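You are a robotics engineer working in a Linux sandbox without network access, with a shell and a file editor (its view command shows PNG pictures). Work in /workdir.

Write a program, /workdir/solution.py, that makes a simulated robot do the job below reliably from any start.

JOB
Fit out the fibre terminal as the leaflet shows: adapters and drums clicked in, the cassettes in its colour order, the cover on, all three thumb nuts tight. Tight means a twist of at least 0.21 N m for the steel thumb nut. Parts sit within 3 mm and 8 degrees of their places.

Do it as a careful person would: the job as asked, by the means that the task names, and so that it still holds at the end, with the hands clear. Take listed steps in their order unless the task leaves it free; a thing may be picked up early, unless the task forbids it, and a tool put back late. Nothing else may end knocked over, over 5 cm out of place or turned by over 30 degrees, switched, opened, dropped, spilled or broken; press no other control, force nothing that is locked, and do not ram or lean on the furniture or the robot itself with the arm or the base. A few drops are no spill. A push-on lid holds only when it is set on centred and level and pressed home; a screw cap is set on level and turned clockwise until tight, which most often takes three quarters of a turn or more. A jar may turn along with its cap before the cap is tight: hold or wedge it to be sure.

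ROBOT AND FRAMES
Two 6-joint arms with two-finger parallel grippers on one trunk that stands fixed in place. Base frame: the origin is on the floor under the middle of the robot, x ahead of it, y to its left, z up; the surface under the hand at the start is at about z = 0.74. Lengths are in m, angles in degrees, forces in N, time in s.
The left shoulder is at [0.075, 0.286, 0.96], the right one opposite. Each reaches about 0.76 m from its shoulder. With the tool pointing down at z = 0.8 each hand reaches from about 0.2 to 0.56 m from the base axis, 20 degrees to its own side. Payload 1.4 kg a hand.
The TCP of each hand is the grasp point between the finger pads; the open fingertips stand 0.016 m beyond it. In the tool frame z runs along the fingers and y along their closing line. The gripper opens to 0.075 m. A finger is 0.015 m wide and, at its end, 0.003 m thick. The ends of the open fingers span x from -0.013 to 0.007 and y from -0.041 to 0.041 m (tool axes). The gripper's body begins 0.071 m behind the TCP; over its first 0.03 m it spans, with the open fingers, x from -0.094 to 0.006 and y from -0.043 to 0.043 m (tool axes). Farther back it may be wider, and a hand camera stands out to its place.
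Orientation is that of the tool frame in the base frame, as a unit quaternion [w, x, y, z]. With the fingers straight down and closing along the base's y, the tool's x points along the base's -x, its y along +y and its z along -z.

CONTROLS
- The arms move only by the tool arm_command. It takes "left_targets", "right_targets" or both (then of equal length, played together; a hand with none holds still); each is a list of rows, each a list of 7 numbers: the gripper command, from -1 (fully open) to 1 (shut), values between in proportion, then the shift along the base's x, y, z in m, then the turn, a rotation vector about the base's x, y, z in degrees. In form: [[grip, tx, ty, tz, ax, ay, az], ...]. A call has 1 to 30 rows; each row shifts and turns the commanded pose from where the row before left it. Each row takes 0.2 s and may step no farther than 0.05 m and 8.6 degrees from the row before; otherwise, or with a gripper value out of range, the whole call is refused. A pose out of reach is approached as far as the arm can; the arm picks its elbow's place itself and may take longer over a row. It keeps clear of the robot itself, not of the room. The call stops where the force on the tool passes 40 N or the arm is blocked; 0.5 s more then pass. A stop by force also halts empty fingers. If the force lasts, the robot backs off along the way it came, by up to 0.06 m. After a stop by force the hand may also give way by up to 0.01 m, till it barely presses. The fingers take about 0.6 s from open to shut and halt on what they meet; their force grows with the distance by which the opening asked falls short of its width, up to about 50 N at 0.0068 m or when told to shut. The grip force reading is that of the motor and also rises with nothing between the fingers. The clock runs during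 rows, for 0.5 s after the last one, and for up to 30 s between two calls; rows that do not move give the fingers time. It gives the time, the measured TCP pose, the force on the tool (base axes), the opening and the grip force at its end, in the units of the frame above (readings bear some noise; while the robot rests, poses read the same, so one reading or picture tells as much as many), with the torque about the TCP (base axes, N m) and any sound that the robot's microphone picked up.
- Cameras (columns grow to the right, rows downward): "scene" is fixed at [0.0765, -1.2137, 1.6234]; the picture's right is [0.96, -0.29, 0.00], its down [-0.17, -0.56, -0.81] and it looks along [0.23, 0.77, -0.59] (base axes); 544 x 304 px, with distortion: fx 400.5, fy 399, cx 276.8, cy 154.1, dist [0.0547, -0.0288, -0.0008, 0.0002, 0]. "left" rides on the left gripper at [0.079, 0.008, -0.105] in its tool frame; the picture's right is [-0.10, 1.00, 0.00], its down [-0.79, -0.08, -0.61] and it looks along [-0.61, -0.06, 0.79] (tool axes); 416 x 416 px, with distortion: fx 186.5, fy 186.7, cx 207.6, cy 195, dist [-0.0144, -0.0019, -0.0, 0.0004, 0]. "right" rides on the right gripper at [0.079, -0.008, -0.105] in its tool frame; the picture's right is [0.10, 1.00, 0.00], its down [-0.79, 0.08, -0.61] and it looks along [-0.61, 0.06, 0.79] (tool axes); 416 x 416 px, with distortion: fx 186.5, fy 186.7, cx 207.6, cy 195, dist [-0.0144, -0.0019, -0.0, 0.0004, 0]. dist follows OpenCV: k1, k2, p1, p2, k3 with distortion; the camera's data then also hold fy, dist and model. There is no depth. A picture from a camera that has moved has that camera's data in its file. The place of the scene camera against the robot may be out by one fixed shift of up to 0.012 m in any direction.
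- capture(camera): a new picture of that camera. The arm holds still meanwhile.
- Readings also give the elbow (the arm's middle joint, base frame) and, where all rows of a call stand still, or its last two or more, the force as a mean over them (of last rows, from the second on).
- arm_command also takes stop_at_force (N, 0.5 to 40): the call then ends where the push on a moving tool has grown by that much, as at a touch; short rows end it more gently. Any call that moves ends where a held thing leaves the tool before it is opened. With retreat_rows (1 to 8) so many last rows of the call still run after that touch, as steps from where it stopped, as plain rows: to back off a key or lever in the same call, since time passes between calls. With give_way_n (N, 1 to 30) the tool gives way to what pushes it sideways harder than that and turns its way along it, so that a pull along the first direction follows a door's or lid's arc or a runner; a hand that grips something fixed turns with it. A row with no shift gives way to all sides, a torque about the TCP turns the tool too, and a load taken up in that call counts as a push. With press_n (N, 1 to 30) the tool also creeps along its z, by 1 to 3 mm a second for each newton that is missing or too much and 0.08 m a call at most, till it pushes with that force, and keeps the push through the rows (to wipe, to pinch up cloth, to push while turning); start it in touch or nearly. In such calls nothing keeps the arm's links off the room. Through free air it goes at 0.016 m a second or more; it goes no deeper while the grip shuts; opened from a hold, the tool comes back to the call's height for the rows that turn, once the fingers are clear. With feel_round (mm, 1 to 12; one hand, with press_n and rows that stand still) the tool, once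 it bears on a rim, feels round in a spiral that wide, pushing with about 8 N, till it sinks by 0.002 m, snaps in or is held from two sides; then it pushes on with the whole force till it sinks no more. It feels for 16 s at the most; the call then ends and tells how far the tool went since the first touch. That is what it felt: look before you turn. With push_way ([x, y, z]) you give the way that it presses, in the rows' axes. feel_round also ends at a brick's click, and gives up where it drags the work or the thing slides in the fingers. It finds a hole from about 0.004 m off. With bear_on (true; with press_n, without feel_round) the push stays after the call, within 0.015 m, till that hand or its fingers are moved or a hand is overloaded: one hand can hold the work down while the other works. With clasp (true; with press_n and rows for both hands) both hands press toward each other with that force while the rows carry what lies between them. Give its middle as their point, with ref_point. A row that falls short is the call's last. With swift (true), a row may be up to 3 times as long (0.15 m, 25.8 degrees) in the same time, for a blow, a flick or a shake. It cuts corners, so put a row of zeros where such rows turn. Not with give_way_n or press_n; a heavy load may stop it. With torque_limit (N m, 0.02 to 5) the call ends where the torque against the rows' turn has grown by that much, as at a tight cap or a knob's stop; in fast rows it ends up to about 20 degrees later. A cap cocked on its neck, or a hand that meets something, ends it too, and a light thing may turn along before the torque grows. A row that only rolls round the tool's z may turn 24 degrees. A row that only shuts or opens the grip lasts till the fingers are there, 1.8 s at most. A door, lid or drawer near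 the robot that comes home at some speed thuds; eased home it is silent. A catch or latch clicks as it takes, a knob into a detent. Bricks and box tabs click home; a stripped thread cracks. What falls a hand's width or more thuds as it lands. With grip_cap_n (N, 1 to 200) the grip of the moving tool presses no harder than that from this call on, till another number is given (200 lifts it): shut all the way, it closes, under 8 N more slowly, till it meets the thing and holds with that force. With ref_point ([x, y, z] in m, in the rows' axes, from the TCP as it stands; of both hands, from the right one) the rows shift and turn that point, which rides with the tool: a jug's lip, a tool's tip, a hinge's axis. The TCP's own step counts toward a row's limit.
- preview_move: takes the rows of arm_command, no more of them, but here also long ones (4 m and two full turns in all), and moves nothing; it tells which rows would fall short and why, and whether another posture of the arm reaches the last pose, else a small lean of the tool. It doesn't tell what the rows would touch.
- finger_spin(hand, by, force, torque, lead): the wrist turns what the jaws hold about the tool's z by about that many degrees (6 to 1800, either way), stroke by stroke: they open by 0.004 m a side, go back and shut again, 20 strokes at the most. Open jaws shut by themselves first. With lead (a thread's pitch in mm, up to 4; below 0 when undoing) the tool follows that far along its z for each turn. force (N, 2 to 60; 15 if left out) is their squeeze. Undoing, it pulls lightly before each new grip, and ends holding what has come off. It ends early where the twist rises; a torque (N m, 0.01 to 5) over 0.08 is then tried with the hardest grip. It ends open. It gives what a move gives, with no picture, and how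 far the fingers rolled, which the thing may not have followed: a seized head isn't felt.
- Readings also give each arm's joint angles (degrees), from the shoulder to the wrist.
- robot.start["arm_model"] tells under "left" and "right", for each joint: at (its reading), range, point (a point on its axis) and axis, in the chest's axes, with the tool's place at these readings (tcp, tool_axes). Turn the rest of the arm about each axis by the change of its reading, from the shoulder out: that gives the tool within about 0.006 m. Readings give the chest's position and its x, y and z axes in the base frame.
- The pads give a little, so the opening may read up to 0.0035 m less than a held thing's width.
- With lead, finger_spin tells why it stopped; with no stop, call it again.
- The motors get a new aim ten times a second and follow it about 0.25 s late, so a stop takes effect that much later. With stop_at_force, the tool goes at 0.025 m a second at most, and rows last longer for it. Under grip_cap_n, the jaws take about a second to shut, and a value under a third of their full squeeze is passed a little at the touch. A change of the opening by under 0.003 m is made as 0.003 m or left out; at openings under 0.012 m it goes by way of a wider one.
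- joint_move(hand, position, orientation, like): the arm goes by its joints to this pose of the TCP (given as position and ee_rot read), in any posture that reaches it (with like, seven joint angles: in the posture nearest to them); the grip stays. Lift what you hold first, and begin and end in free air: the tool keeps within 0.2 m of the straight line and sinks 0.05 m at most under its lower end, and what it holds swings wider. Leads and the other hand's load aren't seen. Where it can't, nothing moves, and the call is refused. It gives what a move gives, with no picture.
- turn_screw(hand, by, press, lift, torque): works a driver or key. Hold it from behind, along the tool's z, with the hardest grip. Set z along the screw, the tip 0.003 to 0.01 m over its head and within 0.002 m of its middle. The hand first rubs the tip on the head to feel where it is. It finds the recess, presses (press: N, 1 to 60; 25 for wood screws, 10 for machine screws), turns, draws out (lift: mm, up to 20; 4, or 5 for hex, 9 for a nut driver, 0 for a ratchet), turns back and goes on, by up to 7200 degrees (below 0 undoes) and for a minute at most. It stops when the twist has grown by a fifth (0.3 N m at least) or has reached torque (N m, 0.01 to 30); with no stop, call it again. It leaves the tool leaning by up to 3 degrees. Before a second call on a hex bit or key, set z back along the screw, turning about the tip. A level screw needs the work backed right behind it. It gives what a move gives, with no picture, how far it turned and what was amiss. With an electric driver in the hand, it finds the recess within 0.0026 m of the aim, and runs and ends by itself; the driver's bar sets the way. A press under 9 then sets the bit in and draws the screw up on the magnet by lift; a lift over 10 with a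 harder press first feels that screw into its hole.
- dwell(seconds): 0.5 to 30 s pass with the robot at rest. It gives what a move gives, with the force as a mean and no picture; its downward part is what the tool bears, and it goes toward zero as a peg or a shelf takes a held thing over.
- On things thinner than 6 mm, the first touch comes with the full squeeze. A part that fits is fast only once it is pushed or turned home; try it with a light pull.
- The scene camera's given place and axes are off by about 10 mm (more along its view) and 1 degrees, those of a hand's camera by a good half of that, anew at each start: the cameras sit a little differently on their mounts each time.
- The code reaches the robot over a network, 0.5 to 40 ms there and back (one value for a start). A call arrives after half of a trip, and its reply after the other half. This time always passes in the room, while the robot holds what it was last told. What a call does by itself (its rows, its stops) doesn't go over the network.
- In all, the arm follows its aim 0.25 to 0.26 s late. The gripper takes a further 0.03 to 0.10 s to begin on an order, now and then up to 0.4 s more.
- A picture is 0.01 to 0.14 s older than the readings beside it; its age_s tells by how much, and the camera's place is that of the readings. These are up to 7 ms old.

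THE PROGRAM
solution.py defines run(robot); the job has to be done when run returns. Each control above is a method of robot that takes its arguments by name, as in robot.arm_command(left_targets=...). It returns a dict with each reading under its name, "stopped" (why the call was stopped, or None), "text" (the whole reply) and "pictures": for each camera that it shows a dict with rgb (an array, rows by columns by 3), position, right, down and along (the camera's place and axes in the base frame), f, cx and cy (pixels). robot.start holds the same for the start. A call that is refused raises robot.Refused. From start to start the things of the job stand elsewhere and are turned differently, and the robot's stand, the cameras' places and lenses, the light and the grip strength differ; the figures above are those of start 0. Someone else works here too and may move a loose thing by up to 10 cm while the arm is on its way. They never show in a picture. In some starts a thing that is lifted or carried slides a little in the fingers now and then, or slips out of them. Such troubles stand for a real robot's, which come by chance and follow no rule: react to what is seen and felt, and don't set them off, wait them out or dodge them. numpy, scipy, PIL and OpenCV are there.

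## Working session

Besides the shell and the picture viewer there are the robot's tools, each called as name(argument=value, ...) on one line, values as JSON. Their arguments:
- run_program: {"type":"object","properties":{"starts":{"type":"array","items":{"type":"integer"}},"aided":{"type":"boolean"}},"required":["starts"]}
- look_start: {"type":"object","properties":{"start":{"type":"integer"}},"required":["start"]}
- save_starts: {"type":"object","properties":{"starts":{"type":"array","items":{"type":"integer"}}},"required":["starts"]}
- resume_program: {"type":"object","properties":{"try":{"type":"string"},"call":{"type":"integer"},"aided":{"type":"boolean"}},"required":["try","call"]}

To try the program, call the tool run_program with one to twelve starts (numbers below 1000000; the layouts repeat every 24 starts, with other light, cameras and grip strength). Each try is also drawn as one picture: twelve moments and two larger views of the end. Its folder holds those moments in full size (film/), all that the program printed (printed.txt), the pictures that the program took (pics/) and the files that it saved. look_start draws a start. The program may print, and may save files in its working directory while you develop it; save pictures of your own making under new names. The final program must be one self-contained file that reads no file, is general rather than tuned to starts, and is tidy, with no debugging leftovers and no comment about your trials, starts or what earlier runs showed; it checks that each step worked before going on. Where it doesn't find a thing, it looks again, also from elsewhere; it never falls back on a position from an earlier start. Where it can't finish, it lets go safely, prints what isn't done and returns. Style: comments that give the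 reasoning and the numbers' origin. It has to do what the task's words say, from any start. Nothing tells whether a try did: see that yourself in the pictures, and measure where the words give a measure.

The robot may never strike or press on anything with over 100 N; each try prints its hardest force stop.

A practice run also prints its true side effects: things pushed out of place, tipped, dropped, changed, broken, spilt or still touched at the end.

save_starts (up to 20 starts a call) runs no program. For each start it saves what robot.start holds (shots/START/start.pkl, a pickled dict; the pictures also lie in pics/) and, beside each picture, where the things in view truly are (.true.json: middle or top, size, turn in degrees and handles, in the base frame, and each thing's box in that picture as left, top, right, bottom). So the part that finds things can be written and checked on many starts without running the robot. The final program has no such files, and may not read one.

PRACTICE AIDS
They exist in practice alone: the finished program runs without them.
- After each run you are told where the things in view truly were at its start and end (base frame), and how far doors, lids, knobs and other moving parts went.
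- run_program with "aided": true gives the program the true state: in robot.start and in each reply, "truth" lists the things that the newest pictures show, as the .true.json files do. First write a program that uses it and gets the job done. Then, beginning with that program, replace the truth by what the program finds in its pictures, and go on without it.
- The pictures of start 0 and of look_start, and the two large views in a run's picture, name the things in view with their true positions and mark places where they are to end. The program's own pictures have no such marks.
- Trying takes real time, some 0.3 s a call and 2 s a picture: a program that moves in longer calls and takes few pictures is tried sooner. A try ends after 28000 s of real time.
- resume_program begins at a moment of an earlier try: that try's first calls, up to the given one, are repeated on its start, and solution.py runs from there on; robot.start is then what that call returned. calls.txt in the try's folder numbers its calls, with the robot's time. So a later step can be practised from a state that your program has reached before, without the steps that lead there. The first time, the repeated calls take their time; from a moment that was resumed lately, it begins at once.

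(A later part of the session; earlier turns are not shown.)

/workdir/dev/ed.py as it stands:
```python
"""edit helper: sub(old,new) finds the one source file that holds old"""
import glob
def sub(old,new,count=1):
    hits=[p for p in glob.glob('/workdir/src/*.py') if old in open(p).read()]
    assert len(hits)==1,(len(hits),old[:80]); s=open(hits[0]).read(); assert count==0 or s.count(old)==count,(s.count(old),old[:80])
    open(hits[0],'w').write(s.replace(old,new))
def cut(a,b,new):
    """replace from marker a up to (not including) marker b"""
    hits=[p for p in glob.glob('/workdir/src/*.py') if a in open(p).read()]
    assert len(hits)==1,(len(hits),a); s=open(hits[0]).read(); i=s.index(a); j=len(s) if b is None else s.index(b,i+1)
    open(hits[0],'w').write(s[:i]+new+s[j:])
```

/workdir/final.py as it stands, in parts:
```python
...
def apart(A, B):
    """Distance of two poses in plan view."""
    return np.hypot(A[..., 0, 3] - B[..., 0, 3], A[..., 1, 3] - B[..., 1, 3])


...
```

```bash
cd /workdir; sed -n 1,402p src/g_hands.py
```

```text
# ---------------------------------------------------------------- handling

Grip = namedtuple("Grip", "cost arm hold heading blockers")
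GAPE, RELEASE = 14, 9  # how much wider than a part the jaws open to take it, and to leave it
# The jaws fix a part but for a slide between the pads and a pitch about their closing line.
# Spreads in level axes at the pads: for fitting a picture, and of what is likely to be the case.
BETWEEN_PADS = np.array([8, 0.4, 8, 0.5 * DEG, 15 * DEG, 1 * DEG])
AS_TAKEN = np.array([3, 0.5, 1.5, 0.3 * DEG, 1.2 * DEG, 0.5 * DEG])
AS_BEFORE = np.array([0.3, 0.2, 0.5, 0.2 * DEG, 1 * DEG, 0.2 * DEG])
SLID = np.array([5, 0.5, 6, 0.3 * DEG, 12 * DEG, 0.5 * DEG])
SEATED = np.array([0.4, 0.4, 5, 2 * DEG, 2 * DEG, 1 * DEG])
TIGHT = 0.38  # N m: the 0.21 asked for, and a margin for the joints' friction
ASIDES = (0, 0, 1.5, -1.5, 3, -3)  # of one landing after another
OVER_POSTS = 86  # a part's underside at this height clears all of the open housing


def tool_for(grip, pose):
    return pose @ flat(0, 0, grip.heading) @ grip.hold.pose


def tip_height(tool):
    return apply(tool, FINGERTIPS)[..., 2].min(-1)


class Handling(Bench):
    """The motions: take, put down, fit, press, screw, rake and slide."""

    def __init__(self, robot):
        super().__init__(robot)
        self.lost = None  # the part that has just gone missing
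        self.housing_in_doubt = False
        self.taken_from = None  # where the part in hand lay
        self.engaged = None  # the seat that it has touched

    # ---- seeing what is at hand

    def refind(self, shot, thing, reach, least=SURE):
        """Take a loose part's pose from this picture. One that is not there is forgotten."""
        if thing.fallen:
            pose, sureness = self.sight_fallen(shot, thing, reach)
        else:
            pose, sureness = self.sight(shot, thing.kind, thing.pose, reach, self.screens(thing))
        DEV('refind', thing.kind.name, DEV.six(step_to(thing.pose, pose)), sureness)  #dbg
        # Shade and blur lower the score, so less will do for a proven part that has kept its place.
        agrees = thing.proven and sureness > 0.33 + apart(pose, thing.pose) / 150
        if sureness < least and not agrees:
            self.disbelieve(thing, "is not where it was")
        thing.pose = pose if sureness > SURE or agrees else thing.pose

    def disbelieve(self, thing, why, tumbled=False):
        self.mirages += [thing] * thing.kind.small
        self.lose(thing, why, tumbled)

    def lose_sight(self, thing, tumbled=False):
        self.forget(thing)
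        self.lost = thing
        if thing.kind.small and (tumbled or thing.fallen):
            self.tumbled.add(thing.kind)

    def lose(self, thing, why, tumbled=False):
        self.lose_sight(thing, tumbled)
        raise Trouble(f"the {thing.kind.name} {why}")

    def refind_neighbours(self, shot, thing):
        """Places from different pictures disagree by up to 15 mm, too much for the fingers' room."""
        if self.strip.gap(thing.kind, thing.pose[None])[0] < 45:
            self.refind_strip(shot)
        for other in self.loose:
            if other is not thing and not other.fallen and other.gap(thing.kind, thing.pose[None])[0] < 45:
                pose, sureness = self.sight(shot, other.kind, other.pose, 14, self.screens(other))
                if sureness > SURE and apart(pose, thing.pose) > 15:
                    other.pose = pose
        if self.housing.gap(thing.kind, thing.pose[None])[0] < 45:
            pose = self.sight_housing(shot, 15)
            self.set_housing(self.housing.pose if pose is None else levelled(pose))
        if thing.kind is NUT and not thing.fallen and STRIP.beyond(self.strip.pose, thing.pose[:3, 3]) < 3:
            self.disbelieve(thing, "is only a screw of the strip")

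    def refind_strip(self, shot):
        """Its edges give the strip's line, but hardly how far along that it lies. The table
        shows beyond its ends, the steeper view counting more; without an end in view it stays."""
        pose, shifts, along = self.strip.pose, span(50, 1), span(STRIP.half[0] + 50, 1)
        colours = shot.colours["black"].astype(np.float32) - shot.colours["table"]
        for reach in (14, 6):
            line, sureness = self.sight(shot, STRIP, pose, reach, self.screens())
            line = line @ frame([(inverse(line) @ pose)[0, 3], 0, 0])
            points = apply(line, np.array([patch(along, [0], z) for z in (0, STRIP.height)]))
            steep = shot.pose[2, 3] ** 2 / ((points - shot.pose[:3, 3]) ** 2).sum(-1)
            votes = shot.sample(shot.pixels(points), colours) * shot.shows(points, self.screens()) * steep
            scores = (abs(along - shifts[:, None]) < STRIP.half[0]) @ votes.min(0) - 0.1 * abs(shifts)
            pose = line @ frame([shifts[scores.argmax()], 0, 0])
        DEV('strip', DEV.xyw(self.strip.pose), DEV.xyw(pose), sureness)  #dbg
        self.strip.pose = pose if sureness > SURE else self.strip.pose

    def check_grip(self, arm, shot):
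        """Measure the held part, which may have slid in the fingers or out of them.
        False if the picture should show it and does not."""
        if arm.opening < arm.hold.width - 7:
            self.dropped(arm)
        kind, fresh = arm.thing.kind, arm.seen is None
        core = apply(arm.load, kind.corners / 2 + kind.height / 4 * UP)
        if arm.thing.fallen or (not fresh and shot.shows(core, self.screens()).sum() < 0.7 * shot.shows(core).sum()):
            return True
        pads = frame([0, 0, 8], pointing(0, arm.hold.tilt * DEG).T)
        part = inverse(pads) @ (arm.grip if fresh else arm.seen)
        blind = kind is GROMMET  # it shows only its black outline, which is the same over 30 degrees of pitch
        spread = np.diag(BETWEEN_PADS * [1, 1, 1, 1, 0.05 if blind else 1, 1])
        spread = [step_to(part, nudged(np.eye(4), step) @ part) for step in spread]

        def search(xs, zs, pitches):
            x, z, pitch = mesh(xs, zs, np.multiply(pitches, DEG))
            poses = shot.tool @ pads @ frame(np.c_[x, 0 * x, z], rot(1, pitch)) @ part
            pose, share = shot.search(kind.shape, poses, spread, tries=2)
            change = step_to(np.eye(4), inverse(shot.tool @ pads) @ pose @ inverse(part))
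            return share - 0.006 * np.linalg.norm(change[:3]) - 0.002 * abs(change[4]) / DEG, change, pose

        # A slide, and then a pitch, has to explain the picture clearly better. Edges
        # in the background may fit as well as the part's own, but they lack its colours.
        merit, change, pose = search(span(4, 0.7) if fresh else [0], [0], [0])
        near = merit,  #dbg
        for pitches in [[0]] if blind else [[0], span(6, 1.5) if kind is COVER else span(24, 4)]:
            far = search(span(12, 1), span(10, 2), pitches)
            if far[0] > merit + 0.05 + max(shot.painted(kind, pose) - shot.painted(kind, far[2]), 0):
                merit, change, pose = far
        DEV.fit(shot, kind.name, pose, merit, 'grip')  #dbg
        if merit > 0.35:
            sight = (inverse(pads) @ arm.mount)[:3, 3]
            if fresh:  # a part that looks smaller than it is seems too far off, and all seem 0.8 mm too high
                change[:3] += sight * kind.shrink / kind.radius + [0, 0, 0.8]
            step = self.believed(change, kind, sight, AS_TAKEN if fresh else AS_BEFORE)
            DEV('grip', kind.name, arm.opening, DEV.six(change), near[0], far[0], '=>', DEV.six(step))  #dbg
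            move = nudged(pads, step) @ inverse(pads)
            arm.grip, arm.seen = move @ arm.grip, inverse(shot.tool) @ pose if fresh else move @ arm.seen
        else:  #dbg
            DEV('grip unseen', kind.name, arm.opening, near[0], far[0])  #dbg
        arm.thing.pose = arm.load
        return merit > 0.35

    @staticmethod
    def believed(change, kind, sight, usual):
        """The likeliest true step behind one that a picture shows: a usual one or, once in twenty, a slide.

        A picture places a part to 0.5 mm across the line of sight; its distance and tilt
        it judges by the outline, and so the worse the smaller the part is.
        """
        noise = np.diag(np.repeat([0.5, 45 * DEG / kind.radius], 3) ** 2)
        noise[:3, :3] += np.outer(sight, sight) / (sight @ sight) * (0.5 + 15 / kind.radius) ** 2
        options = []
        for spread, odds in ((usual, 1), (SLID, 0.05)):
            total = noise + np.diag(spread ** 2)
            pull = np.linalg.solve(total, change)
            options.append((change @ pull + np.linalg.slogdet(total)[1] - 2 * np.log(odds), spread ** 2 * pull))
        return min(options, key=lambda option: option[0])[1]

    def dropped(self, arm):
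        thing = arm.thing
        thing.pose, arm.thing, arm.weight = arm.load, None, 0.0
        self.lose(thing, "has left the fingers", tumbled=True)

    def check_housing(self, shot, reach, others=()):
        """Take the housing's pose as this arm sees it, so that the arm's own errors drop out."""
        pose = self.sight_housing(shot, reach, others)
        if pose is None:
            self.housing_in_doubt = True
            raise Trouble("the housing is not where it was")
        self.set_housing(pose)

    def observe(self, arm, reach):
        """Measure the held part and the housing in one picture."""
        shot = self.look(arm)
        if not self.check_grip(arm, shot):
            raise Trouble(f"the {arm.thing.kind.name} does not sit well in the fingers")
        self.check_housing(shot, reach, [(arm.thing.kind.shape, arm.load)])
        DEV.truly(self, arm)  #dbg

    # ---- taking and putting down

    def take(self, thing, grip):
        arm, hold, kind = grip.arm, grip.hold, thing.kind
        opening = min(hold.width + GAPE, WIDEST)
        near = kind.height - hold.tip + 5
        self.travel(arm, raised(tool_for(grip, thing.pose), near + 40), opening)
        for reach in (24, 6):
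            shot, before = self.look(arm), thing.pose
            self.refind(shot, thing, reach, -1 if thing.proven and reach == 6 else SURE)
            if reach > 6:
                self.refind_neighbours(shot, thing)
            elif hold.tilt > 35:  # in so flat a view, 2 mm of height look like 10 of distance
                thing.pose = before
            # A round part, or one turned by half a turn, may come back with another heading.
            grip = grip._replace(heading=grip.heading + same_heading(kind, before, thing.pose))
            tool = tool_for(grip, thing.pose)
            if arm.leeway(tool) < -4 or self.clearance(arm, tool[None], opening, self.obstacles(), thing)[0] < -2:
                raise Trouble(f"the {kind.name} cannot be taken as planned")
            arm.settle(raised(tool, near), (1.5, 1.5, 2.5), 3)
        # The fingertips feel for the table, or the cover's top, which pictures place less well.
        ground = thing.pose[2, 3] + LID if kind is COVER else thing.ground
        gap, error = tip_height(tool) - ground, 0
        sunk = raised(tool, -gap)
        if gap < 3 or (gap < 25 and self.clearance(arm, sunk[None], opening, self.obstacles(thing))[0] > -1):
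            arm.touch(raised(sunk, -1))
            error = np.clip(tip_height(arm.tool) - ground + 0.5, -7, 7)
        if gap > 0.6:
            arm.settle(raised(tool, error), (2, 2, 1), 3)
        part = raised(thing.pose @ flat(0, 0, grip.heading), error)
        self.grasp(arm, thing, hold, part)
        DEV('took', kind.name, 'error', error, arm.opening, DEV.six(step_to(inverse(hold.pose), arm.grip)))  #dbg
        self.lift(arm)
        if not self.check_grip(arm, self.look(arm)):
            raise Trouble(f"the {kind.name} does not sit well in the fingers")

    def lift(self, arm):
        """Raise a part by 35 mm. The soft arm trails by up to 10, at full stretch by 20;
        with the housing in tow by 25, and by more on something fixed."""
        start = arm.goal
        with contextlib.suppress(Stopped):
            arm.line(raised(start, 35))
        DEV('lifted', arm.thing.kind.name, arm.tool[2, 3] - start[2, 3])  #dbg
        near = self.housing.gap(arm.thing.kind, self.taken_from[None])[0] < 12
        if arm.tool[2, 3] - start[2, 3] < (17 if near else 8):
            thing, self.housing_in_doubt = arm.thing, True
            arm.touch(start, 0)
            self.let_go(arm)
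            self.disbelieve(thing, "does not come free")

    def grasp(self, arm, thing, hold, part):
        """Shut the jaws on a part at this pose. They centre it and turn it square to them."""
        arm.jaws(SHUT, grip_cap_n=200)
        if abs(arm.opening - hold.width + 1) > hold.slack:
            arm.jaws(hold.width + GAPE)
            arm.line(raised(arm.goal, 40))
            self.disbelieve(thing, "was not gripped properly", tumbled=True)
        ideal = inverse(hold.pose)
        free = [0, 1, 1, 1, 0, 0] if hold.turn else [1, 0, 1, 0, 1, 0]
        arm.grip = nudged(ideal, step_to(ideal, inverse(arm.tool) @ part) * free)
        if thing.fallen:
            hold.release.width, arm.grip = arm.opening + 1, inverse(hold.release.pose)
        arm.thing, arm.hold, arm.seen = thing, hold.release, None
        thing.held, thing.base, thing.proven = True, None, False
        arm.weight = 3.0 * (thing.kind is COVER)  # the other parts weigh next to nothing
        self.taken_from, self.engaged = levelled(part), None

    def let_go(self, arm, seat=None):
        """Open, on the table or on a seat, and rise clear of the part."""
        thing, arm.weight = arm.thing, 0.0
        thing.pose, thing.held, arm.thing = levelled(arm.load), False, None
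        if seat:
            self.assign(seat, thing)
        arm.jaws(arm.hold.width + (RELEASE if seat else GAPE))
        arm.line(raised(arm.goal, max(thing.kind.height - arm.hold.tip, 0) + 35))

    def put(self, arm, pose):
        """Stand the held part on the table."""
        thing = arm.thing
        self.travel(arm, raised(pose @ inverse(arm.grip), 45))
        self.check_grip(arm, self.look(arm))
        tool = pose @ inverse(arm.grip)
        arm.settle(raised(tool, 12), (3, 3, 3), 2)
        arm.touch(raised(tool, -2), 2)
        self.let_go(arm)
        if thing.fallen:
            return self.lose_sight(thing)
        self.refind(self.look(arm), thing, 12)

    # ---- fitting

    def place_of(self, seat, heading):
        return self.housing.pose @ seat.pose @ flat(0, 0, heading)

    def over(self, seat, grip, height=0.0):
        """The tool pose that has the held part so high over its seat."""
        return raised(self.place_of(seat, grip.heading) @ inverse(grip.arm.grip), height)

    def offset(self, seat, grip):
        return step_to(self.place_of(seat, grip.heading), grip.arm.load)

    def bring(self, seat, grip):
        """Carry the held part to above the housing, and check that it can go down from there."""
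        arm, high = grip.arm, max(OVER_POSTS - seat.pose[2, 3], seat.depth + 22)
        self.travel(arm, self.over(seat, grip, high))
        self.observe(arm, 15)
        tool = self.over(seat, grip)
        room = self.clearance(arm, tool[None], arm.hold.width + RELEASE, self.obstacles(), lean=0.02)[0]
        if arm.leeway(tool) < 0 or room < -2.5:
            DEV('cannot', arm.leeway(tool), room)  #dbg
            raise Trouble(f"the {seat.name} cannot be fitted as it is held")
        arm.settle(self.over(seat, grip, high - 8), (2, 2, 3), 2)

    def land(self, seat, grip, aside=0.0):
        """Measure again from just above the guides, and set the part on them, so far aside
        along the tool's x, which pictures judge least well."""
        def tool(height):
            return self.over(seat, grip, seat.depth + height) @ frame([aside, 0, 0])

        grip.arm.settle(tool(6), tries=2)
        self.observe(grip.arm, 5)
        grip.arm.settle(tool(5), tries=2)
        self.engaged = seat
        grip.arm.touch(tool(-3), 2 if seat.kind is NUT else 3)
        DEV('landed', DEV.six(self.offset(seat, grip)), 'depth', seat.depth)  #dbg

    def fit(self, seat, grip):
        """Bring the held part to its seat, ease it into the guides, and press it home."""
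        arm = grip.arm

        def height():
            return self.offset(seat, grip)[2]

        self.bring(seat, grip)
        for i, aside in enumerate(ASIDES):
            # Pictures misjudge heights by up to 3 mm, so a part that stays a little high is given credit.
            entered = max(seat.depth - 5.5, 2.5) + 0.7 * min(i, 2)
            self.land(seat, grip, aside)
            for force, sense in ((1.5, 1), (2.2, -1), (2.9, 1)):
                if height() > entered:
                    tool = self.over(seat, grip, min(height(), seat.depth) - 3) @ frame([aside, 0, 0])
                    self.wiggle(arm, tool, force, sense)
                    DEV('wiggled', DEV.six(self.offset(seat, grip)))  #dbg
            if height() <= entered:
                # So far down, a part is either in its guides or 9 mm or more beside them.
                self.observe(arm, 2.5)
                DEV('inside', DEV.six(self.offset(seat, grip)))  #dbg
                if height() <= entered + 1.5 and np.hypot(*self.offset(seat, grip)[:2]) < 6.5:
                    break
        else:
            raise Trouble(f"the {seat.name} does not enter its guides")
        # The guides now tell the part's place better than any picture.
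        middle = apply(self.place_of(seat, grip.heading), height() * UP)
        arm.grip = inverse(arm.tool) @ frame(middle, arm.load[:3, :3])
        arm.touch(self.over(seat, grip))
        if height() > 3.5 and seat.push:
            self.wiggle(arm, self.over(seat, grip, -4), 2.5, 1)
        clicked = self.press(arm, self.over(seat, grip), seat.push)
        self.let_go(arm, seat)
        self.inspect(arm, seat)
        seat.fast = seat.fast and clicked

    def wiggle(self, arm, tool, force, sense):
        """Push down with 3 N while a sideways force goes round twice and the part turns a
        little to and fro. This overcomes friction, and the guides' bevels do the rest."""
        centre = frame((tool @ arm.grip)[:3, 3])
        aims = []
        for i, way in enumerate(np.tile(circle(6)[::sense], (2, 1))):
            turn = 0 if arm.thing.kind.round else np.sin(i * np.pi / 2) * min(1.5 * DEG, 1.5 / arm.thing.kind.radius)
            aims.append(arm.aim_for(centre @ flat(0, 0, turn) @ inverse(centre) @ tool, force * way - 3 * UP))
        arm.goal = tool
        arm.play(aims + [arm.aim_for(tool, -3 * UP)])

    def press(self, arm, tool, push):
        """Press with the given force or, without one, harder and harder till it clicks."""
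        arm.heard, arm.goal = "", tool
        try:
            for force in [push] if push else (15, 21, 26, 30, 34, 37):
                arm.line(tool, force, stride=12)
                DEV('push', force, (arm.tool - tool)[:3, 3], arm.force, arm.heard)  #dbg
                if "snap" in arm.heard:
                    break
            arm.line(tool, 1.5, stride=25)
        except Trouble:
            DEV('press stopped', sys.exc_info()[1], arm.heard)  #dbg
            if arm.thing and arm.opening < arm.hold.width - 7:
                self.dropped(arm)
        return bool(push) or "snap" in arm.heard

    def on_seat(self, shot, seat):
        """How far off its seat a picture shows a part, and the share of its edges that agree."""
        thing = seat.thing
        others = self.screens(thing) + [(HOUSING.shape, self.housing.pose)]
        heights = np.arange(-1, seat.depth + 2)[:, None]
        pose, share = shot.search(seat.kind.shape, raised(thing.pose, heights), SEATED, others)
        DEV.fit(shot, seat.kind.name, pose, share, 'seated')  #dbg
        return step_to(thing.pose, pose), share

    def seen_seated(self, shot, seat, reach):
        """The share of a seated part's edges that a picture shows, and its height; None without the housing."""
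        pose = self.sight_housing(shot, reach)
        if pose is not None:
            self.set_housing(pose)
            miss, share = self.on_seat(shot, seat)
            DEV('INSPECT', seat.name, DEV.six(miss), share)  #dbg
            self.set_housing(levelled(pose))
            return share, miss[2]

    def inspect(self, arm, seat):
        """Check that a part sits on its seat, if need be from two more sides; it is fast if it is also right down.

        Seated parts show over 0.6 of their edges, tipped ones under 0.45.
        """
        seat.fast, seen = False, None
        for turn in (None, 50, -50):
            shot = self.look(arm) if turn is None else self.look_at(arm, seat.thing.pose[:3, 3], 190, turn)
            seen = self.seen_seated(shot, seat, 7.5 if turn is None else 15) or seen
            if seen and seen[0] > 0.53:
                seat.fast = seen[1] < 2.5
                return
        if seen is None:
            self.housing_in_doubt = True
            raise Trouble("the housing is not where it was")
        self.lose(seat.thing, "is not on its seat", tumbled=True)
```

```bash
cd /workdir; diff -u versions/v2.py final.py; cat dev/mock.py | head -150
```

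```text
--- versions/v2.py	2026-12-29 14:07:55.465601334 +0000
+++ final.py	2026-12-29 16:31:06.065096116 +0000
@@ -736,6 +736,15 @@
             seen[seen] = ~shape.hides(apply(back, self.pose[:3, 3]), apply(back, points[seen]), 0.3)
         return seen
 
+    def painted(self, kind, pose):
+        """The share of a part's surface in view that shows the colours of its coat."""
+        points, normals, colours = kind.skin
+        points = apply(pose, points)
+        front = (((self.pose[:3, 3] - points) * (normals @ pose[:3, :3].T)).sum(1) > 0) & self.shows(points)
+        pixels = np.rint(self.pixels(points[front])).astype(int)
+        hits = [self.colours[AKIN.get(colour, colour)][v, u] for colour, (u, v) in zip(colours[front], pixels)]
+        return sum(hits) / (len(hits) + 1)
+
     def visible(self, shape, pose, others=()):
         edges = shape.edges(apply(inverse(pose), self.pose[:3, 3]))
         seen = self.shows(apply(pose, edges[0]), others)
@@ -1695,13 +1704,14 @@
     def sight(self, shot, kind, pose, reach, others, akin=True):
         """A loose part's pose in a picture, within reach of a guess, and how sure that is (up to 1).
 
-        It is sought by its colours and, as glare may bleach them, then by its edges.
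+        It is sought by its colours and, as glare may bleach them, then by its edges. In deep
+        shade, where neither stands out, it may still be made out at the guess itself.
         """
         poses = around(pose, span(reach, max(2, reach / 10)), [0] if kind.round else span(reach / 2, 3))
         found = self.sight_at(shot, kind, best_painted(shot, kind, poses, others, akin)[0], others, akin)
         if found[1] < SURE and reach > 5:
-            pose = poses[shot.scan(kind.shape, poses, others).argmax()]
-            found = max(found, self.sight_at(shot, kind, pose, others, akin), key=lambda result: result[1])
+            for guess in (poses[shot.scan(kind.shape, poses, others).argmax()], pose):
+                found = max(found, self.sight_at(shot, kind, guess, others, akin), key=lambda result: result[1])
         return found
 
     def sight_at(self, shot, kind, pose, others, akin):
@@ -1932,7 +1942,9 @@
             return True
         pads = frame([0, 0, 8], pointing(0, arm.hold.tilt * DEG).T)
         part = inverse(pads) @ (arm.grip if fresh else arm.seen)
-        spread = [step_to(part, nudged(np.eye(4), step) @ part) for step in np.diag(BETWEEN_PADS)]
+        blind = kind is GROMMET  # it shows only its black outline, which is the same over 30 degrees of pitch
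+        spread = np.diag(BETWEEN_PADS * [1, 1, 1, 1, 0.05 if blind else 1, 1])
+        spread = [step_to(part, nudged(np.eye(4), step) @ part) for step in spread]
 
         def search(xs, zs, pitches):
             x, z, pitch = mesh(xs, zs, np.multiply(pitches, DEG))
@@ -1941,9 +1953,13 @@
             change = step_to(np.eye(4), inverse(shot.tool @ pads) @ pose @ inverse(part))
             return share - 0.006 * np.linalg.norm(change[:3]) - 0.002 * abs(change[4]) / DEG, change, pose
 
-        near = search(span(4, 0.7) if fresh else [0], [0], [0])
-        far = search(span(12, 1), span(10, 2), span(6, 1.5) if kind is COVER else span(24, 4))
-        merit, change, pose = far if far[0] > near[0] + 0.05 else near
+        # A slide, and then a pitch, has to explain the picture clearly better. Edges
+        # in the background may fit as well as the part's own, but they lack its colours.
+        merit, change, pose = search(span(4, 0.7) if fresh else [0], [0], [0])
+        for pitches in [[0]] if blind else [[0], span(6, 1.5) if kind is COVER else span(24, 4)]:
+            far = search(span(12, 1), span(10, 2), pitches)
+            if far[0] > merit + 0.05 + max(shot.painted(kind, pose) - shot.painted(kind, far[2]), 0):
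+                merit, change, pose = far
         if merit > 0.35:
             sight = (inverse(pads) @ arm.mount)[:3, 3]
             if fresh:  # a part that looks smaller than it is seems too far off, and all seem 0.8 mm too high
@@ -2205,16 +2221,36 @@
             raise Trouble("the housing is not where it was")
         self.lose(seat.thing, "is not on its seat", tumbled=True)
 
+    def review(self, seats):
+        """Whether these parts, which only rest on their seats, are still there; a jolt may have thrown them off.
+        One picture that shows a part in place will do, and from afar it may seem a little higher."""
+        arm, target = self.nearest_arm(self.housing.pose[:3, 3]), self.housing.pose[:3, 3]
+        for turn in (0, 60, -60):
+            shot = self.look_at(arm, target, 230, turn)
+            sightings = {seat: self.seen_seated(shot, seat, 15) or (0, 0) for seat in seats}
+            seats = [seat for seat, (share, height) in sightings.items() if share < 0.53 or height > 3.5]
+            if not seats:
+                return True
+            target = seats[0].thing.pose[:3, 3]
+        for seat in seats:
+            self.inspect(arm, seat)
+        return all(seat.fast for seat in seats)
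+
     def poke(self, seat, arm, tool):
-        """Press a part home with the shut fingertips; tool is in the axes of the housing."""
-        self.travel(arm, raised(self.housing.pose @ tool, OVER_POSTS - tip_height(tool)), 30)
+        """Press a part home with the shut fingertips; tool is in the axes of the housing.
+        The part may have stuck at the top of its guides, so the jaws only move above that."""
+        def above(height):
+            return raised(self.housing.pose @ tool, seat.depth + height)
+
+        self.travel(arm, above(max(OVER_POSTS - tip_height(tool) - seat.depth, 30)), 30)
         self.check_housing(self.look(arm), 15)
-        arm.settle(raised(self.housing.pose @ tool, 25), (2, 2, 3), 2)
+        arm.settle(above(16), (2, 2, 3), 2)
         self.check_housing(self.look(arm), 5)
-        arm.settle(raised(self.housing.pose @ tool, 10), opening=SHUT)
-        arm.touch(self.housing.pose @ tool)
-        clicked = self.press(arm, self.housing.pose @ tool, seat.push)
-        arm.line(raised(arm.goal, 40), opening=60)
+        arm.settle(above(6), opening=SHUT)
+        arm.touch(above(-seat.depth))
+        clicked = self.press(arm, above(-seat.depth), seat.push)
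+        arm.line(raised(arm.goal, max(seat.depth + 20, 40)))
+        arm.jaws(60)
         self.inspect(arm, seat)
         return clicked
 
@@ -2461,8 +2497,9 @@
     """Holds on a fallen part, each with a cost. All have the jaws nearly square to two of its faces.
 
     The part is let go at another tilt, which turns it towards upright; from there it has
-    to right itself, or be taken again. The less it leans and the less it falls, the better;
-    well beyond a right angle it only falls back on its head.
+    to right itself, or be taken again. The less it leans and the less it falls, the better.
+    Unless its middle is well over its underside it topples onto a side, and well beyond
+    a right angle it only falls back on its head.
     """
     kind, R = thing.kind, thing.lie[:3, :3]
     body = (kind.skin[0] - kind.middle) @ R.T
@@ -2486,7 +2523,9 @@
             hold = Hold(width, max(centre - depth, floor + 0.5), tilt, [heading])
             hold.slack = np.clip(width - 6, 4, 11)
             part = inverse(hold.poses[0]) @ thing.lie
-            lean = np.arccos(np.clip(turns[:, 2] @ part[:3, 2], -1, 1)) / DEG
+            up = turns[:, 2] @ part[:3, :3]
+            topples = np.hypot(*(up[:, :2] / kind.half).T) > 0.9 * up[:, 2] / kind.middle[2]
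+            lean = np.maximum(np.arccos(np.clip(up[:, 2], -1, 1)) / DEG, 90 * topples)
             hang = np.maximum(tips - (apply(part, kind.skin[0]) @ turns[:, 2].T).min(0), 0)
             costs = lean / 12 + 5 * (lean > 106) + np.maximum(least - hang, 0) / 12 + abs(tilts - 8) / 40
             i = costs.argmin()
@@ -2505,7 +2544,7 @@
         self.refusal = robot.Refused
         self.leniency = defaultdict(int)  # degrees of tilt beyond a kind's steepest, where nothing else helps
         self.misfits = defaultdict(int)  # failed fittings by seat, arm and hold, where the housing now stands
-        self.searches = 0
+        self.searches = self.reviews = 0
         self.unrest, self.chance = 0, np.random.default_rng(0)
 
     def varied(self, costs):
@@ -2979,6 +3018,10 @@
         blockers = pick.blockers + fit.blockers
         if set(blockers) - {thing}:
             return self.transfer((set(blockers) - {thing}).pop(), keep_clear=[self.housing, thing], waiting=[thing])
+        if seat.kind is COVER and self.reviews < 3:  # the last chance to put something right inside
+            self.reviews += 1
+            if not self.review([t.seat for t in self.things if t.seat and t.kind in (SPLITTER, CAPSULE, GROMMET)]):
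+                return
         self.take(thing, pick)
         self.misfits[seat, fit.arm, fit.hold] += 1
         (self.start_thread if seat.kind is NUT else self.fit)(seat, fit)
from lib import *; import traceback,lib,pickle,sys,time,io,glob
ST={}
for f in ("stock_96.pkl","stock_1.pkl"): ST.update({k%24:v for k,v in pickle.load(open(f,"rb")).items()})
K={k.name:k for k in KINDS}
class Rb: Refused=KeyError; start=pickle.load(open('/workdir/shots/0/start.pkl','rb'))
class Mock(Job):
    def get_bearings(s): pass
    def search(s,k): raise Trouble("search "+k.name)
    def survey(s): return []
    def map_table(s,_): pass
    def take_stock(s,_): pass
    def lose(s,t,why,tumbled=0): raise Trouble(t.kind.name+why)
    def find_lost(s): pass
    def park(s,a): pass
    def take(s,t,g): g.arm.thing=t; g.arm.hold=g.hold; t.held=True; s.note('')
    def note(s,x): s.acts.append(x) if x else 0
    def put(s,arm,pose): t=arm.thing; t.held=False; arm.thing=None; t.pose=pose; s.note('s:'+t.kind.name[:2]+t.kind.name.split()[-1][:3])
    def fit(s,seat,g): t=g.arm.thing; t.held=False; g.arm.thing=None; t.seat=seat; seat.thing=t; seat.fast=True; s.set_housing(s.housing.pose); s.worst=max(s.worst,(round(float(g.cost),1),seat.name,g.hold.tilt))
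    def start_thread(s,seat,g): s.fit(seat,g)
    def rake(s,t,arm,tool,shift): t.pose=s.trail(t,apply(tool,TIP[:3,3]),shift)[-1]; s.note('r:'+t.kind.name[:2]+t.kind.name.split()[-1][:3])
    def slide(s,g,path): s.note(f'H{apart(path[0],path[-1]):.0f}/{wrapped(yaw_of(path[-1])-yaw_of(path[0]))/DEG:.0f}'); s.set_housing(path[-1])
def setup(st):
    d=ST[st]; j=Mock(Rb); j.acts=[]; j.worst=(0,'',0); j.housing.pose=d['H']; j.table=d['table']; j.strip=Thing(STRIP,d['strip']); j.leaflet=Thing(LEAFLET,d['leaflet']); j.fixtures+=[j.strip,j.leaflet]
    j.things=[Thing(K[n],p) for n,p in d['things']]
    EXTRA={14:[('cover',flat(540,-425,-100*DEG))],22:[('cover',flat(530,-480,-88*DEG))],18:[('cover',flat(520,-500,0))],2:[('thumb nut',flat(715,-20))],23:[('capsule',flat(470,-400))]}
    for n,p in EXTRA.get(st,[]):
        if sum(t.kind is K[n] for t in j.things)<K[n].count: j.things.append(Thing(K[n],p))
    return j
if __name__=='__main__':
    v='v' in sys.argv
    for st in [int(a) for a in sys.argv[1:] if a.isdigit()]:
        j=setup(st); DEV.f=None if v else io.StringIO(); t=time.time(); msgs=[]; lib.print=lambda *a: msgs.append(str(a[-1])); DEV.crash=lambda: (print(traceback.format_exc()),sys.exit())
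        for a in j.arms: a.offsets[3]=DEG*(6*('o' in sys.argv)-5*('n' in sys.argv))
        j.work()
        print(st,f'{time.time()-t:.0f}s',' '.join(j.acts)[:260],j.worst,[s.name for s in sum(j.open_steps(),[])][:1],set(msgs) or '',flush=True)
```

```bash
cd /workdir; cat > /tmp/e.py <<'E'
from ed import *
sub("""One picture that shows a part in place will do, and from afar it may seem a little higher.""","""One picture that shows a part in place will do; from afar its height is good to about 3 mm.""")
sub("if share < 0.53 or height > 3.5]","if share < 0.53 or abs(height) > 3.5]")
sub("sureness > 0.33 + apart(pose, thing.pose) / 150","sureness > 0.3 + apart(pose, thing.pose) / 120")
E
cd dev; export OMP_NUM_THREADS=1; PYTHONPATH=.:$PYTHONPATH python /tmp/e.py; ../build; cd ..; python dev/lint.py final.py | grep -v 'unused local'; cd dev; sed -i 's/    def park(s,a): pass/    def park(s,a): pass\n    def review(s,seats): s.note("R%d"%len(seats)); return True/' mock.py; (PYTHONPATH=.:$PYTHONPATH timeout 200 python mock.py 0 1 2 4 5 7 > /tmp/m1.txt 2>&1 &  PYTHONPATH=.:$PYTHONPATH timeout 200 python mock.py 12 13 14 15 16 17 > /tmp/m2.txt 2>&1; wait); cat /tmp/m1.txt /tmp/m2.txt
```

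```text
unused globals []
unused attrs []
unknown attrs []
3135 lines; longest 120 over 120: 0 False
0 6s s:spspl s:orcas s:grcas s:brcas s:drdru R5 (6.2, 'stack nut', 16) [] 
1 21s H26/-10 s:thnut H26/80 r:drdru s:drdru H60/20 r:orcas r:brcas H26/-90 s:drdru R5 (5.7, 'left cover nut', 16) [] 
2 15s r:cocov s:cocov s:spspl s:thnut H48/-20 s:grada s:grada r:grcas s:grcas s:thnut H51/30 s:drdru r:thnut s:cocov H225/70 H20/0 r:thnut s:thnut s:cocov R5 s:thnut s:thnut (5.7, 'left cover nut', 16) [] 
4 12s s:thnut s:thnut H52/0 s:spspl r:orcas s:grcas s:thnut R5 s:thnut (4.9, 'brown cassette', 35) [] 
5 12s H52/10 r:orcas s:drdru r:brcas s:drdru s:thnut R5 (5.9, 'stack nut', 16) [] 
7 28s s:grada s:grada s:thnut H48/10 s:grada s:grada r:brcas s:thnut H20/-40 H52/-50 H38/-40 H32/-60 H48/-30 H51/-50 H16/-10 r:orcas H43/60 s:drdru H82/30 s:drdru H102/-30 H206/-100 H77/-30 s:grgro s:grgro s:grgro r:cocov s:thnut r:cocov s:cocov R5 s:thnut s:thnut (5.4, 'splitter', 28) [] 
12 19s r:orcas r:orcas s:orcas s:grcas s:blada H101/0 r:brcas r:brcas H60/80 H38/10 s:cacap s:drdru s:grgro s:grgro s:thnut r:cocov H160/-10 R5 s:thnut (5.6, 'brown cassette', 35) [] 
13 19s s:grada s:grada H52/10 s:grada s:thnut H43/-40 s:spspl r:blcas H26/50 H20/70 H26/10 r:orcas r:brcas s:cacap H62/-90 H262/20 s:cocov R5 s:thnut s:thnut (6.0, 'right cover nut', 16) [] 
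14 10s H52/-10 s:spspl r:brcas s:thnut R5 s:thnut (5.9, 'stack nut', 16) [] 
15 12s H62/80 s:spspl s:brcas s:drdru H62/-50 R5 s:thnut (4.9, 'stack nut', 16) [] 
16 12s s:blcas r:orcas s:orcas r:grcas s:grcas s:brcas H43/0 s:drdru R5 r:thnut (6.0, 'left cover nut', 16) [] 
17 15s s:thnut H38/0 s:blcas r:orcas r:grcas r:orcas s:drdru r:drdru s:drdru s:grgro H82/-70 H38/-10 r:cocov s:thnut r:cocov R5 s:thnut (6.0, 'orange cassette', 35) [] 
```

```bash
cd /workdir; cat /tmp/g6.py; cat dev/ux.py; grep -n "def look_at" -A40 src/f_bench.py; grep -n "def leaflet_steps" -A40 src/c_parts.py
```

```text
from ux import *
import io,time,sys
run=sys.argv[1]; j=cal(run); DEV.f=io.StringIO()
if run.endswith('417'):
    j.fill(flat(480,-72,25*DEG),'grommet 3'); up=flat(362,-174,-139*DEG)
    for c in (1184,1196,1208,1220,1232,1244,1293,1297):
        s=j.at(c,29.); P,sure=j.sight(s,GROMMET,up,24 if c<1297 else 6,j.screens()); print('sight',c,DEV.six(step_to(up,P)),round(sure,2))
    calls,upto=(1405,1412,1415,1418,1437,1488,1491,1503,1525,1529,1570,1748,1751,1754),'grommet 3'
else:
    calls,upto=[p[0] for p in j.P if 1395<=p[0]<1520][:22],'grommet 1'
seats=[s for s in sum(j.steps,[]) if s.kind in(SPLITTER,CAPSULE,GROMMET)]
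for c in calls:
    s=j.at(c); H=find_housing(s)
    if H is None: print(c,'no housing'); continue
    j.fill(levelled(H),upto); row=[]
    for seat in seats:
        if seat.thing in j.things:
            r=j.seen_seated(s,seat,15); row.append(f'{seat.name} '+('-' if r is None else f'{r[0]:.2f}/{r[1]:.1f}')+f' d{np.linalg.norm((s.pose-seat.thing.pose)[:3,3]):.0f}')
    print(c,*row,sep=' | ')
"offline replay of a run without logs: j=cal(run); j.seek(call); perception then gets the logged pictures in turn"
from lib import *; import lib,glob,os,json,pickle,io,sys,mock
from u import *; from ba2 import overlay
class End(BaseException): pass
class Replay(Job):
    def __init__(s,run):
        d=f'/workdir/runs/{run}'; s.run=run
        P=sorted((int(os.path.basename(f).split('_')[0]),f) for f in glob.glob(d+'/pics/*t.png'))[2:]
        L=[l.split() for l in open(d+'/calls.txt') if l[0].isdigit()]; C=[(int(l[0]),float(l[1])) for l in L if l[3]=='capture']
        s.P=[(c,t,f) for (c,t),(_,f) in zip(C,P)]; s.i=0; s.open=75.
        super().__init__(mock.Rb); s.nominal={a.name:a.bracket for a in s.arms}
        class R: start=dict(pictures={n:s.pic(f'{d}/pics/000_{n}.png') for n in SHOULDERS})
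        for a in s.arms: a.robot=R; s.pose_arm(a,R.start['pictures'][a.name])
    def pic(s,f): return dict(json.load(open(f[:-3]+'json')),rgb=cv2.imread(f)[...,::-1])
    def pose_arm(s,a,p):
        R=Rotation.from_matrix(np.transpose([p[k] for k in('right','down','along')])).as_matrix()
        a.q=backward(a.shoulder,frame(np.multiply(p['position'],1e3)-TABLE,R)@inverse(s.nominal[a.name]))[0]; a.opening=s.open
    def seek(s,call): s.i=next(i for i,p in enumerate(s.P) if p[0]>=call)
    def travel(s,arm,goal,opening=None): s.want=goal; s.parked=set(s.arms)-{arm}
    def park(s,a): pass
    def look(s,arm=None):
        c,t,f=s.P[s.i]; s.i+=1; a=next(a for a in s.arms if a.name in os.path.basename(f)); p=s.pic(f); s.pose_arm(a,p); DEV.n,DEV.clock=c,t
        if arm is not None and (a is not arm or apart(a.tool,s.want)>25): DEV('DIVERGED',a.name,DEV.xyw(a.tool),DEV.xyw(s.want))
        shot=Shot(p,a,[(t.kind.hull if t.kind is COVER else t.kind.shape,t.place) for t in s.obstacles()]); shot.call=c; return shot
    def at(s,call,opening=75.): s.seek(call); s.open=opening; r=s.look(); s.open=75.; return r
    def fill(s,H,upto):
        "all seats before the named one are done"
        s.housing.pose=H; s.things=[]
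        for seat in sum(s.steps,[]):
            if seat.name==upto: break
            s.things.append(Thing(seat.kind,np.eye(4))); s.assign(seat,s.things[-1]); seat.fast=True
def cal(run):
    j=Replay(run); f=f'/tmp/cal_{run}.pkl'; K={k.name:k for k in KINDS}
    if not os.path.exists(f):
        o,DEV.f=DEV.f,io.StringIO(); j.get_bearings(); print('diverged',DEV.f.getvalue().count('DIVERGED')); DEV.f=o
        pickle.dump(dict(i=j.i,sv=j.surveys,H=j.housing.pose,table=j.table,strip=j.strip.pose,leaflet=j.leaflet.pose,things=[(t.kind.name,t.pose) for t in j.things],arms=[{k:getattr(a,k) for k in('offsets','lean','bracket','balance','table_colour')} for a in j.arms]),open(f,'wb'))
    d=pickle.load(open(f,'rb')); j.i,j.surveys,j.housing.pose,j.table=d['i'],d['sv'],d['H'],d['table']; j.strip=Thing(STRIP,d['strip']); j.leaflet=Thing(LEAFLET,d['leaflet']); j.fixtures[1:]=[j.strip,j.leaflet]
    j.things=[Thing(K[n],p) for n,p in d['things']]
    for a,v in zip(j.arms,d['arms']): vars(a).update(v)
    return j
def show(shot,items,k=2,crop=420,text=''):
    im=overlay(shot,[(kind.shape,T) for kind,T in items],k,crop if crop<416*k else None,rad=.7); cv2.putText(im,f'{shot.call} {text}',(3,14),0,.45,(255,255,0),1,cv2.LINE_AA); return im
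if __name__=='__main__':
    for r in sys.argv[1:]:
        j=cal(r); print(r,DEV.xyw(j.housing.pose),np.ravel(j.table),DEV.xyw(j.strip.pose),[k.name for k in j.missing],[(a.offsets/DEG).round(1) for a in j.arms])
178:    def look_at(self, arm, target, distance, turn=0.0):
179-        """A picture of the target from as steeply above as may be, with a roll near turn (degrees)."""
180-        poses, tilt, roll = self.vantages(arm, np.asarray(target, float), np.multiply(distance, [1, 1.2, 1.5, 1.9]))
181-        if not len(poses):
182-            raise Trouble(f"the {arm.name} camera cannot get a view")
183-        far = np.linalg.norm(poses[:, :3, 3] - target, axis=1)
184-        same = np.linalg.norm((poses @ arm.mount - arm.tool @ arm.mount)[:, :3, 3], axis=1) < 25  # as the last one
185-        best = poses[np.argmin(tilt / DEG + 0.25 * abs(roll / DEG - turn) + 0.15 * far + 20 * same)]
186-        self.travel(arm, best, None if arm.thing else WIDEST)
187-        return self.look(arm)
188-
189-    def nearest_arm(self, point):
190-        return min(self.arms, key=lambda arm: abs(arm.shoulder[1] - point[1]) + 80 * (arm in self.parked))
191-
192-    # ---- the housing, and the arms' errors
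193-
194-    @property
195-    def covered(self):
196-        return any(thing.seat and thing.kind is COVER for thing in self.things)
197-
198-    def sight_housing(self, shot, reach, others=()):
199-        """The housing as this picture shows it near where it is expected, or None."""
200-        # The cover dims the housing's own edges, so under it the coloured parts are fitted too.
201-        # In milky reflections as few as 0.4 of all edges are then found, and 0.3 by chance.
202-        dimmed = 0.16 * (self.covered or any(thing.held and thing.kind is COVER for thing in self.things))
203-        inside = [thing for thing in self.things if dimmed and thing.seat and (thing.seat.fast or thing.kind is COVER)]
204-        shape = assembly(*(thing.seat for thing in inside))
205-        others = self.screens(*inside) + list(others)
206-        best = (None, 0)
207-        for reach in sorted({reach, 25}):
208-            pose, share = refind_housing(shot, self.housing.pose, reach, others, shape=shape)
209-            DEV.fit(shot, 'closed' if self.covered else 'housing', pose, share)  #dbg
210-            DEV('housing', DEV.six(step_to(self.housing.pose, pose)), share)  #dbg
211-            # A fit that barely moves the housing needs less evidence than one that does.
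212-            moved_by = misplaced(pose, self.housing.pose)
213-            level = not self.table or (abs(pose[2, 3]) < 12 and pose[2, 2] > np.cos(3 * DEG))
214-            merit = level * (share + dimmed - (0.54 if moved_by < 7 else 0.63))
215-            best = max(best, (pose, merit), key=lambda result: result[1])
216-            if merit > 0.14 + dimmed / 2:
217-                break
218-        return best[0]
214:def leaflet_steps():
215-    """The seats of steps 2 to 10 of the leaflet; within each list the order is free."""
216-    sides = (("left", -1), ("right", 1))
217-    return [
218-        [Seat(f"adapter {i + 1}", TWIN if i else SINGLE, x, RAIL_Y, 17, 24) for i, (x, _) in enumerate(SLOTS)],
219-        [Seat("splitter", SPLITTER, *CRADLE, 9, 16, 10)],
220-        *[[Seat(kind.name, kind, *STACK, FLOOR + 9 * i, 46, 6)] for i, kind in enumerate(CASSETTES)],
221-        [Seat("stack nut", NUT, *STACK, FLOOR + 36, 46.6, 4)],
222-        [Seat("capsule", CAPSULE, 0, MIDDLE_ROW, FLOOR, 9, 8)]
223-        + [Seat(f"{name} drum", DRUM, 62 * side, MIDDLE_ROW, FLOOR, 18.5) for name, side in sides],
224-        [Seat(f"grommet {i + 1}", GROMMET, x, WALL / 2 - HALF_Y, 11, RIM, 12) for i, x in enumerate(NOTCHES)],
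225-        [Seat("cover", COVER, 0, 0, RIM, 44, 14)],
226-        [Seat(f"{name} cover nut", NUT, POST_X * side, 0, RIM + LID, 74, 4) for name, side in sides],
227-    ]
228-
229-
230-@functools.cache
231-def assembly(*seats):
232-    """The housing with the parts of these seats, as one shape."""
233-    parts = [(HOUSING.shape, np.zeros(3))] + [(seat.kind.shape, seat.pose[:3, 3]) for seat in seats]
234-    return Shape(np.vstack([shape.boxes + place[:, None] for shape, place in parts]),
235-                 np.vstack([shape.tubes + (x, y, 0, 0, z, z) for shape, (x, y, z) in parts]),
236-                 np.vstack([shape.lines + place for shape, place in parts]), spacing=2.5)
237-
238-
239-# The hand, in tool axes. At these depths z a finger runs from its front face back
240-# to the given x and is so thick; measured in pictures of one hand by the other.
241-FINGER_Z = np.array([16, 6, -5, -12, -22, -31, -44, -52])
242-FINGER_BACK = np.array([-6.5, -16, -27, -35, -47, -62, -96, -96])
243-FINGER_THICK = np.array([2.8, 4.5, 6.4, 7.6, 11.7, 15.5, 21.5, 24])
244-FINGER_FRONT = 6.8
245-BODY = [(-96, 10, -48, 48, -101, -62), (-76, -12, -32, 32, -170, -101)]
246-# The outline of a finger as its own camera sees it: x, y beyond half the opening, z.
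247-FINGER_OUTLINE = np.array([(-39.9, 1.9, -23), (-22.8, 0.5, -5), (-5.5, 0.3, 16), (6.5, 0.3, 16),
248-                           (6.5, 2.8, 16), (7, 7.4, -11.5), (7.1, 11.7, -22), (7, 19.4, -40)])
249-TIP = frame([0, 0, 16])
250-
251-
252-def hand_pieces(opening):
253-    """Corner points of convex pieces that together make up the hand."""
254-    pieces = [list(itertools.product(*np.reshape(box, (3, 2)))) for box in BODY]
```

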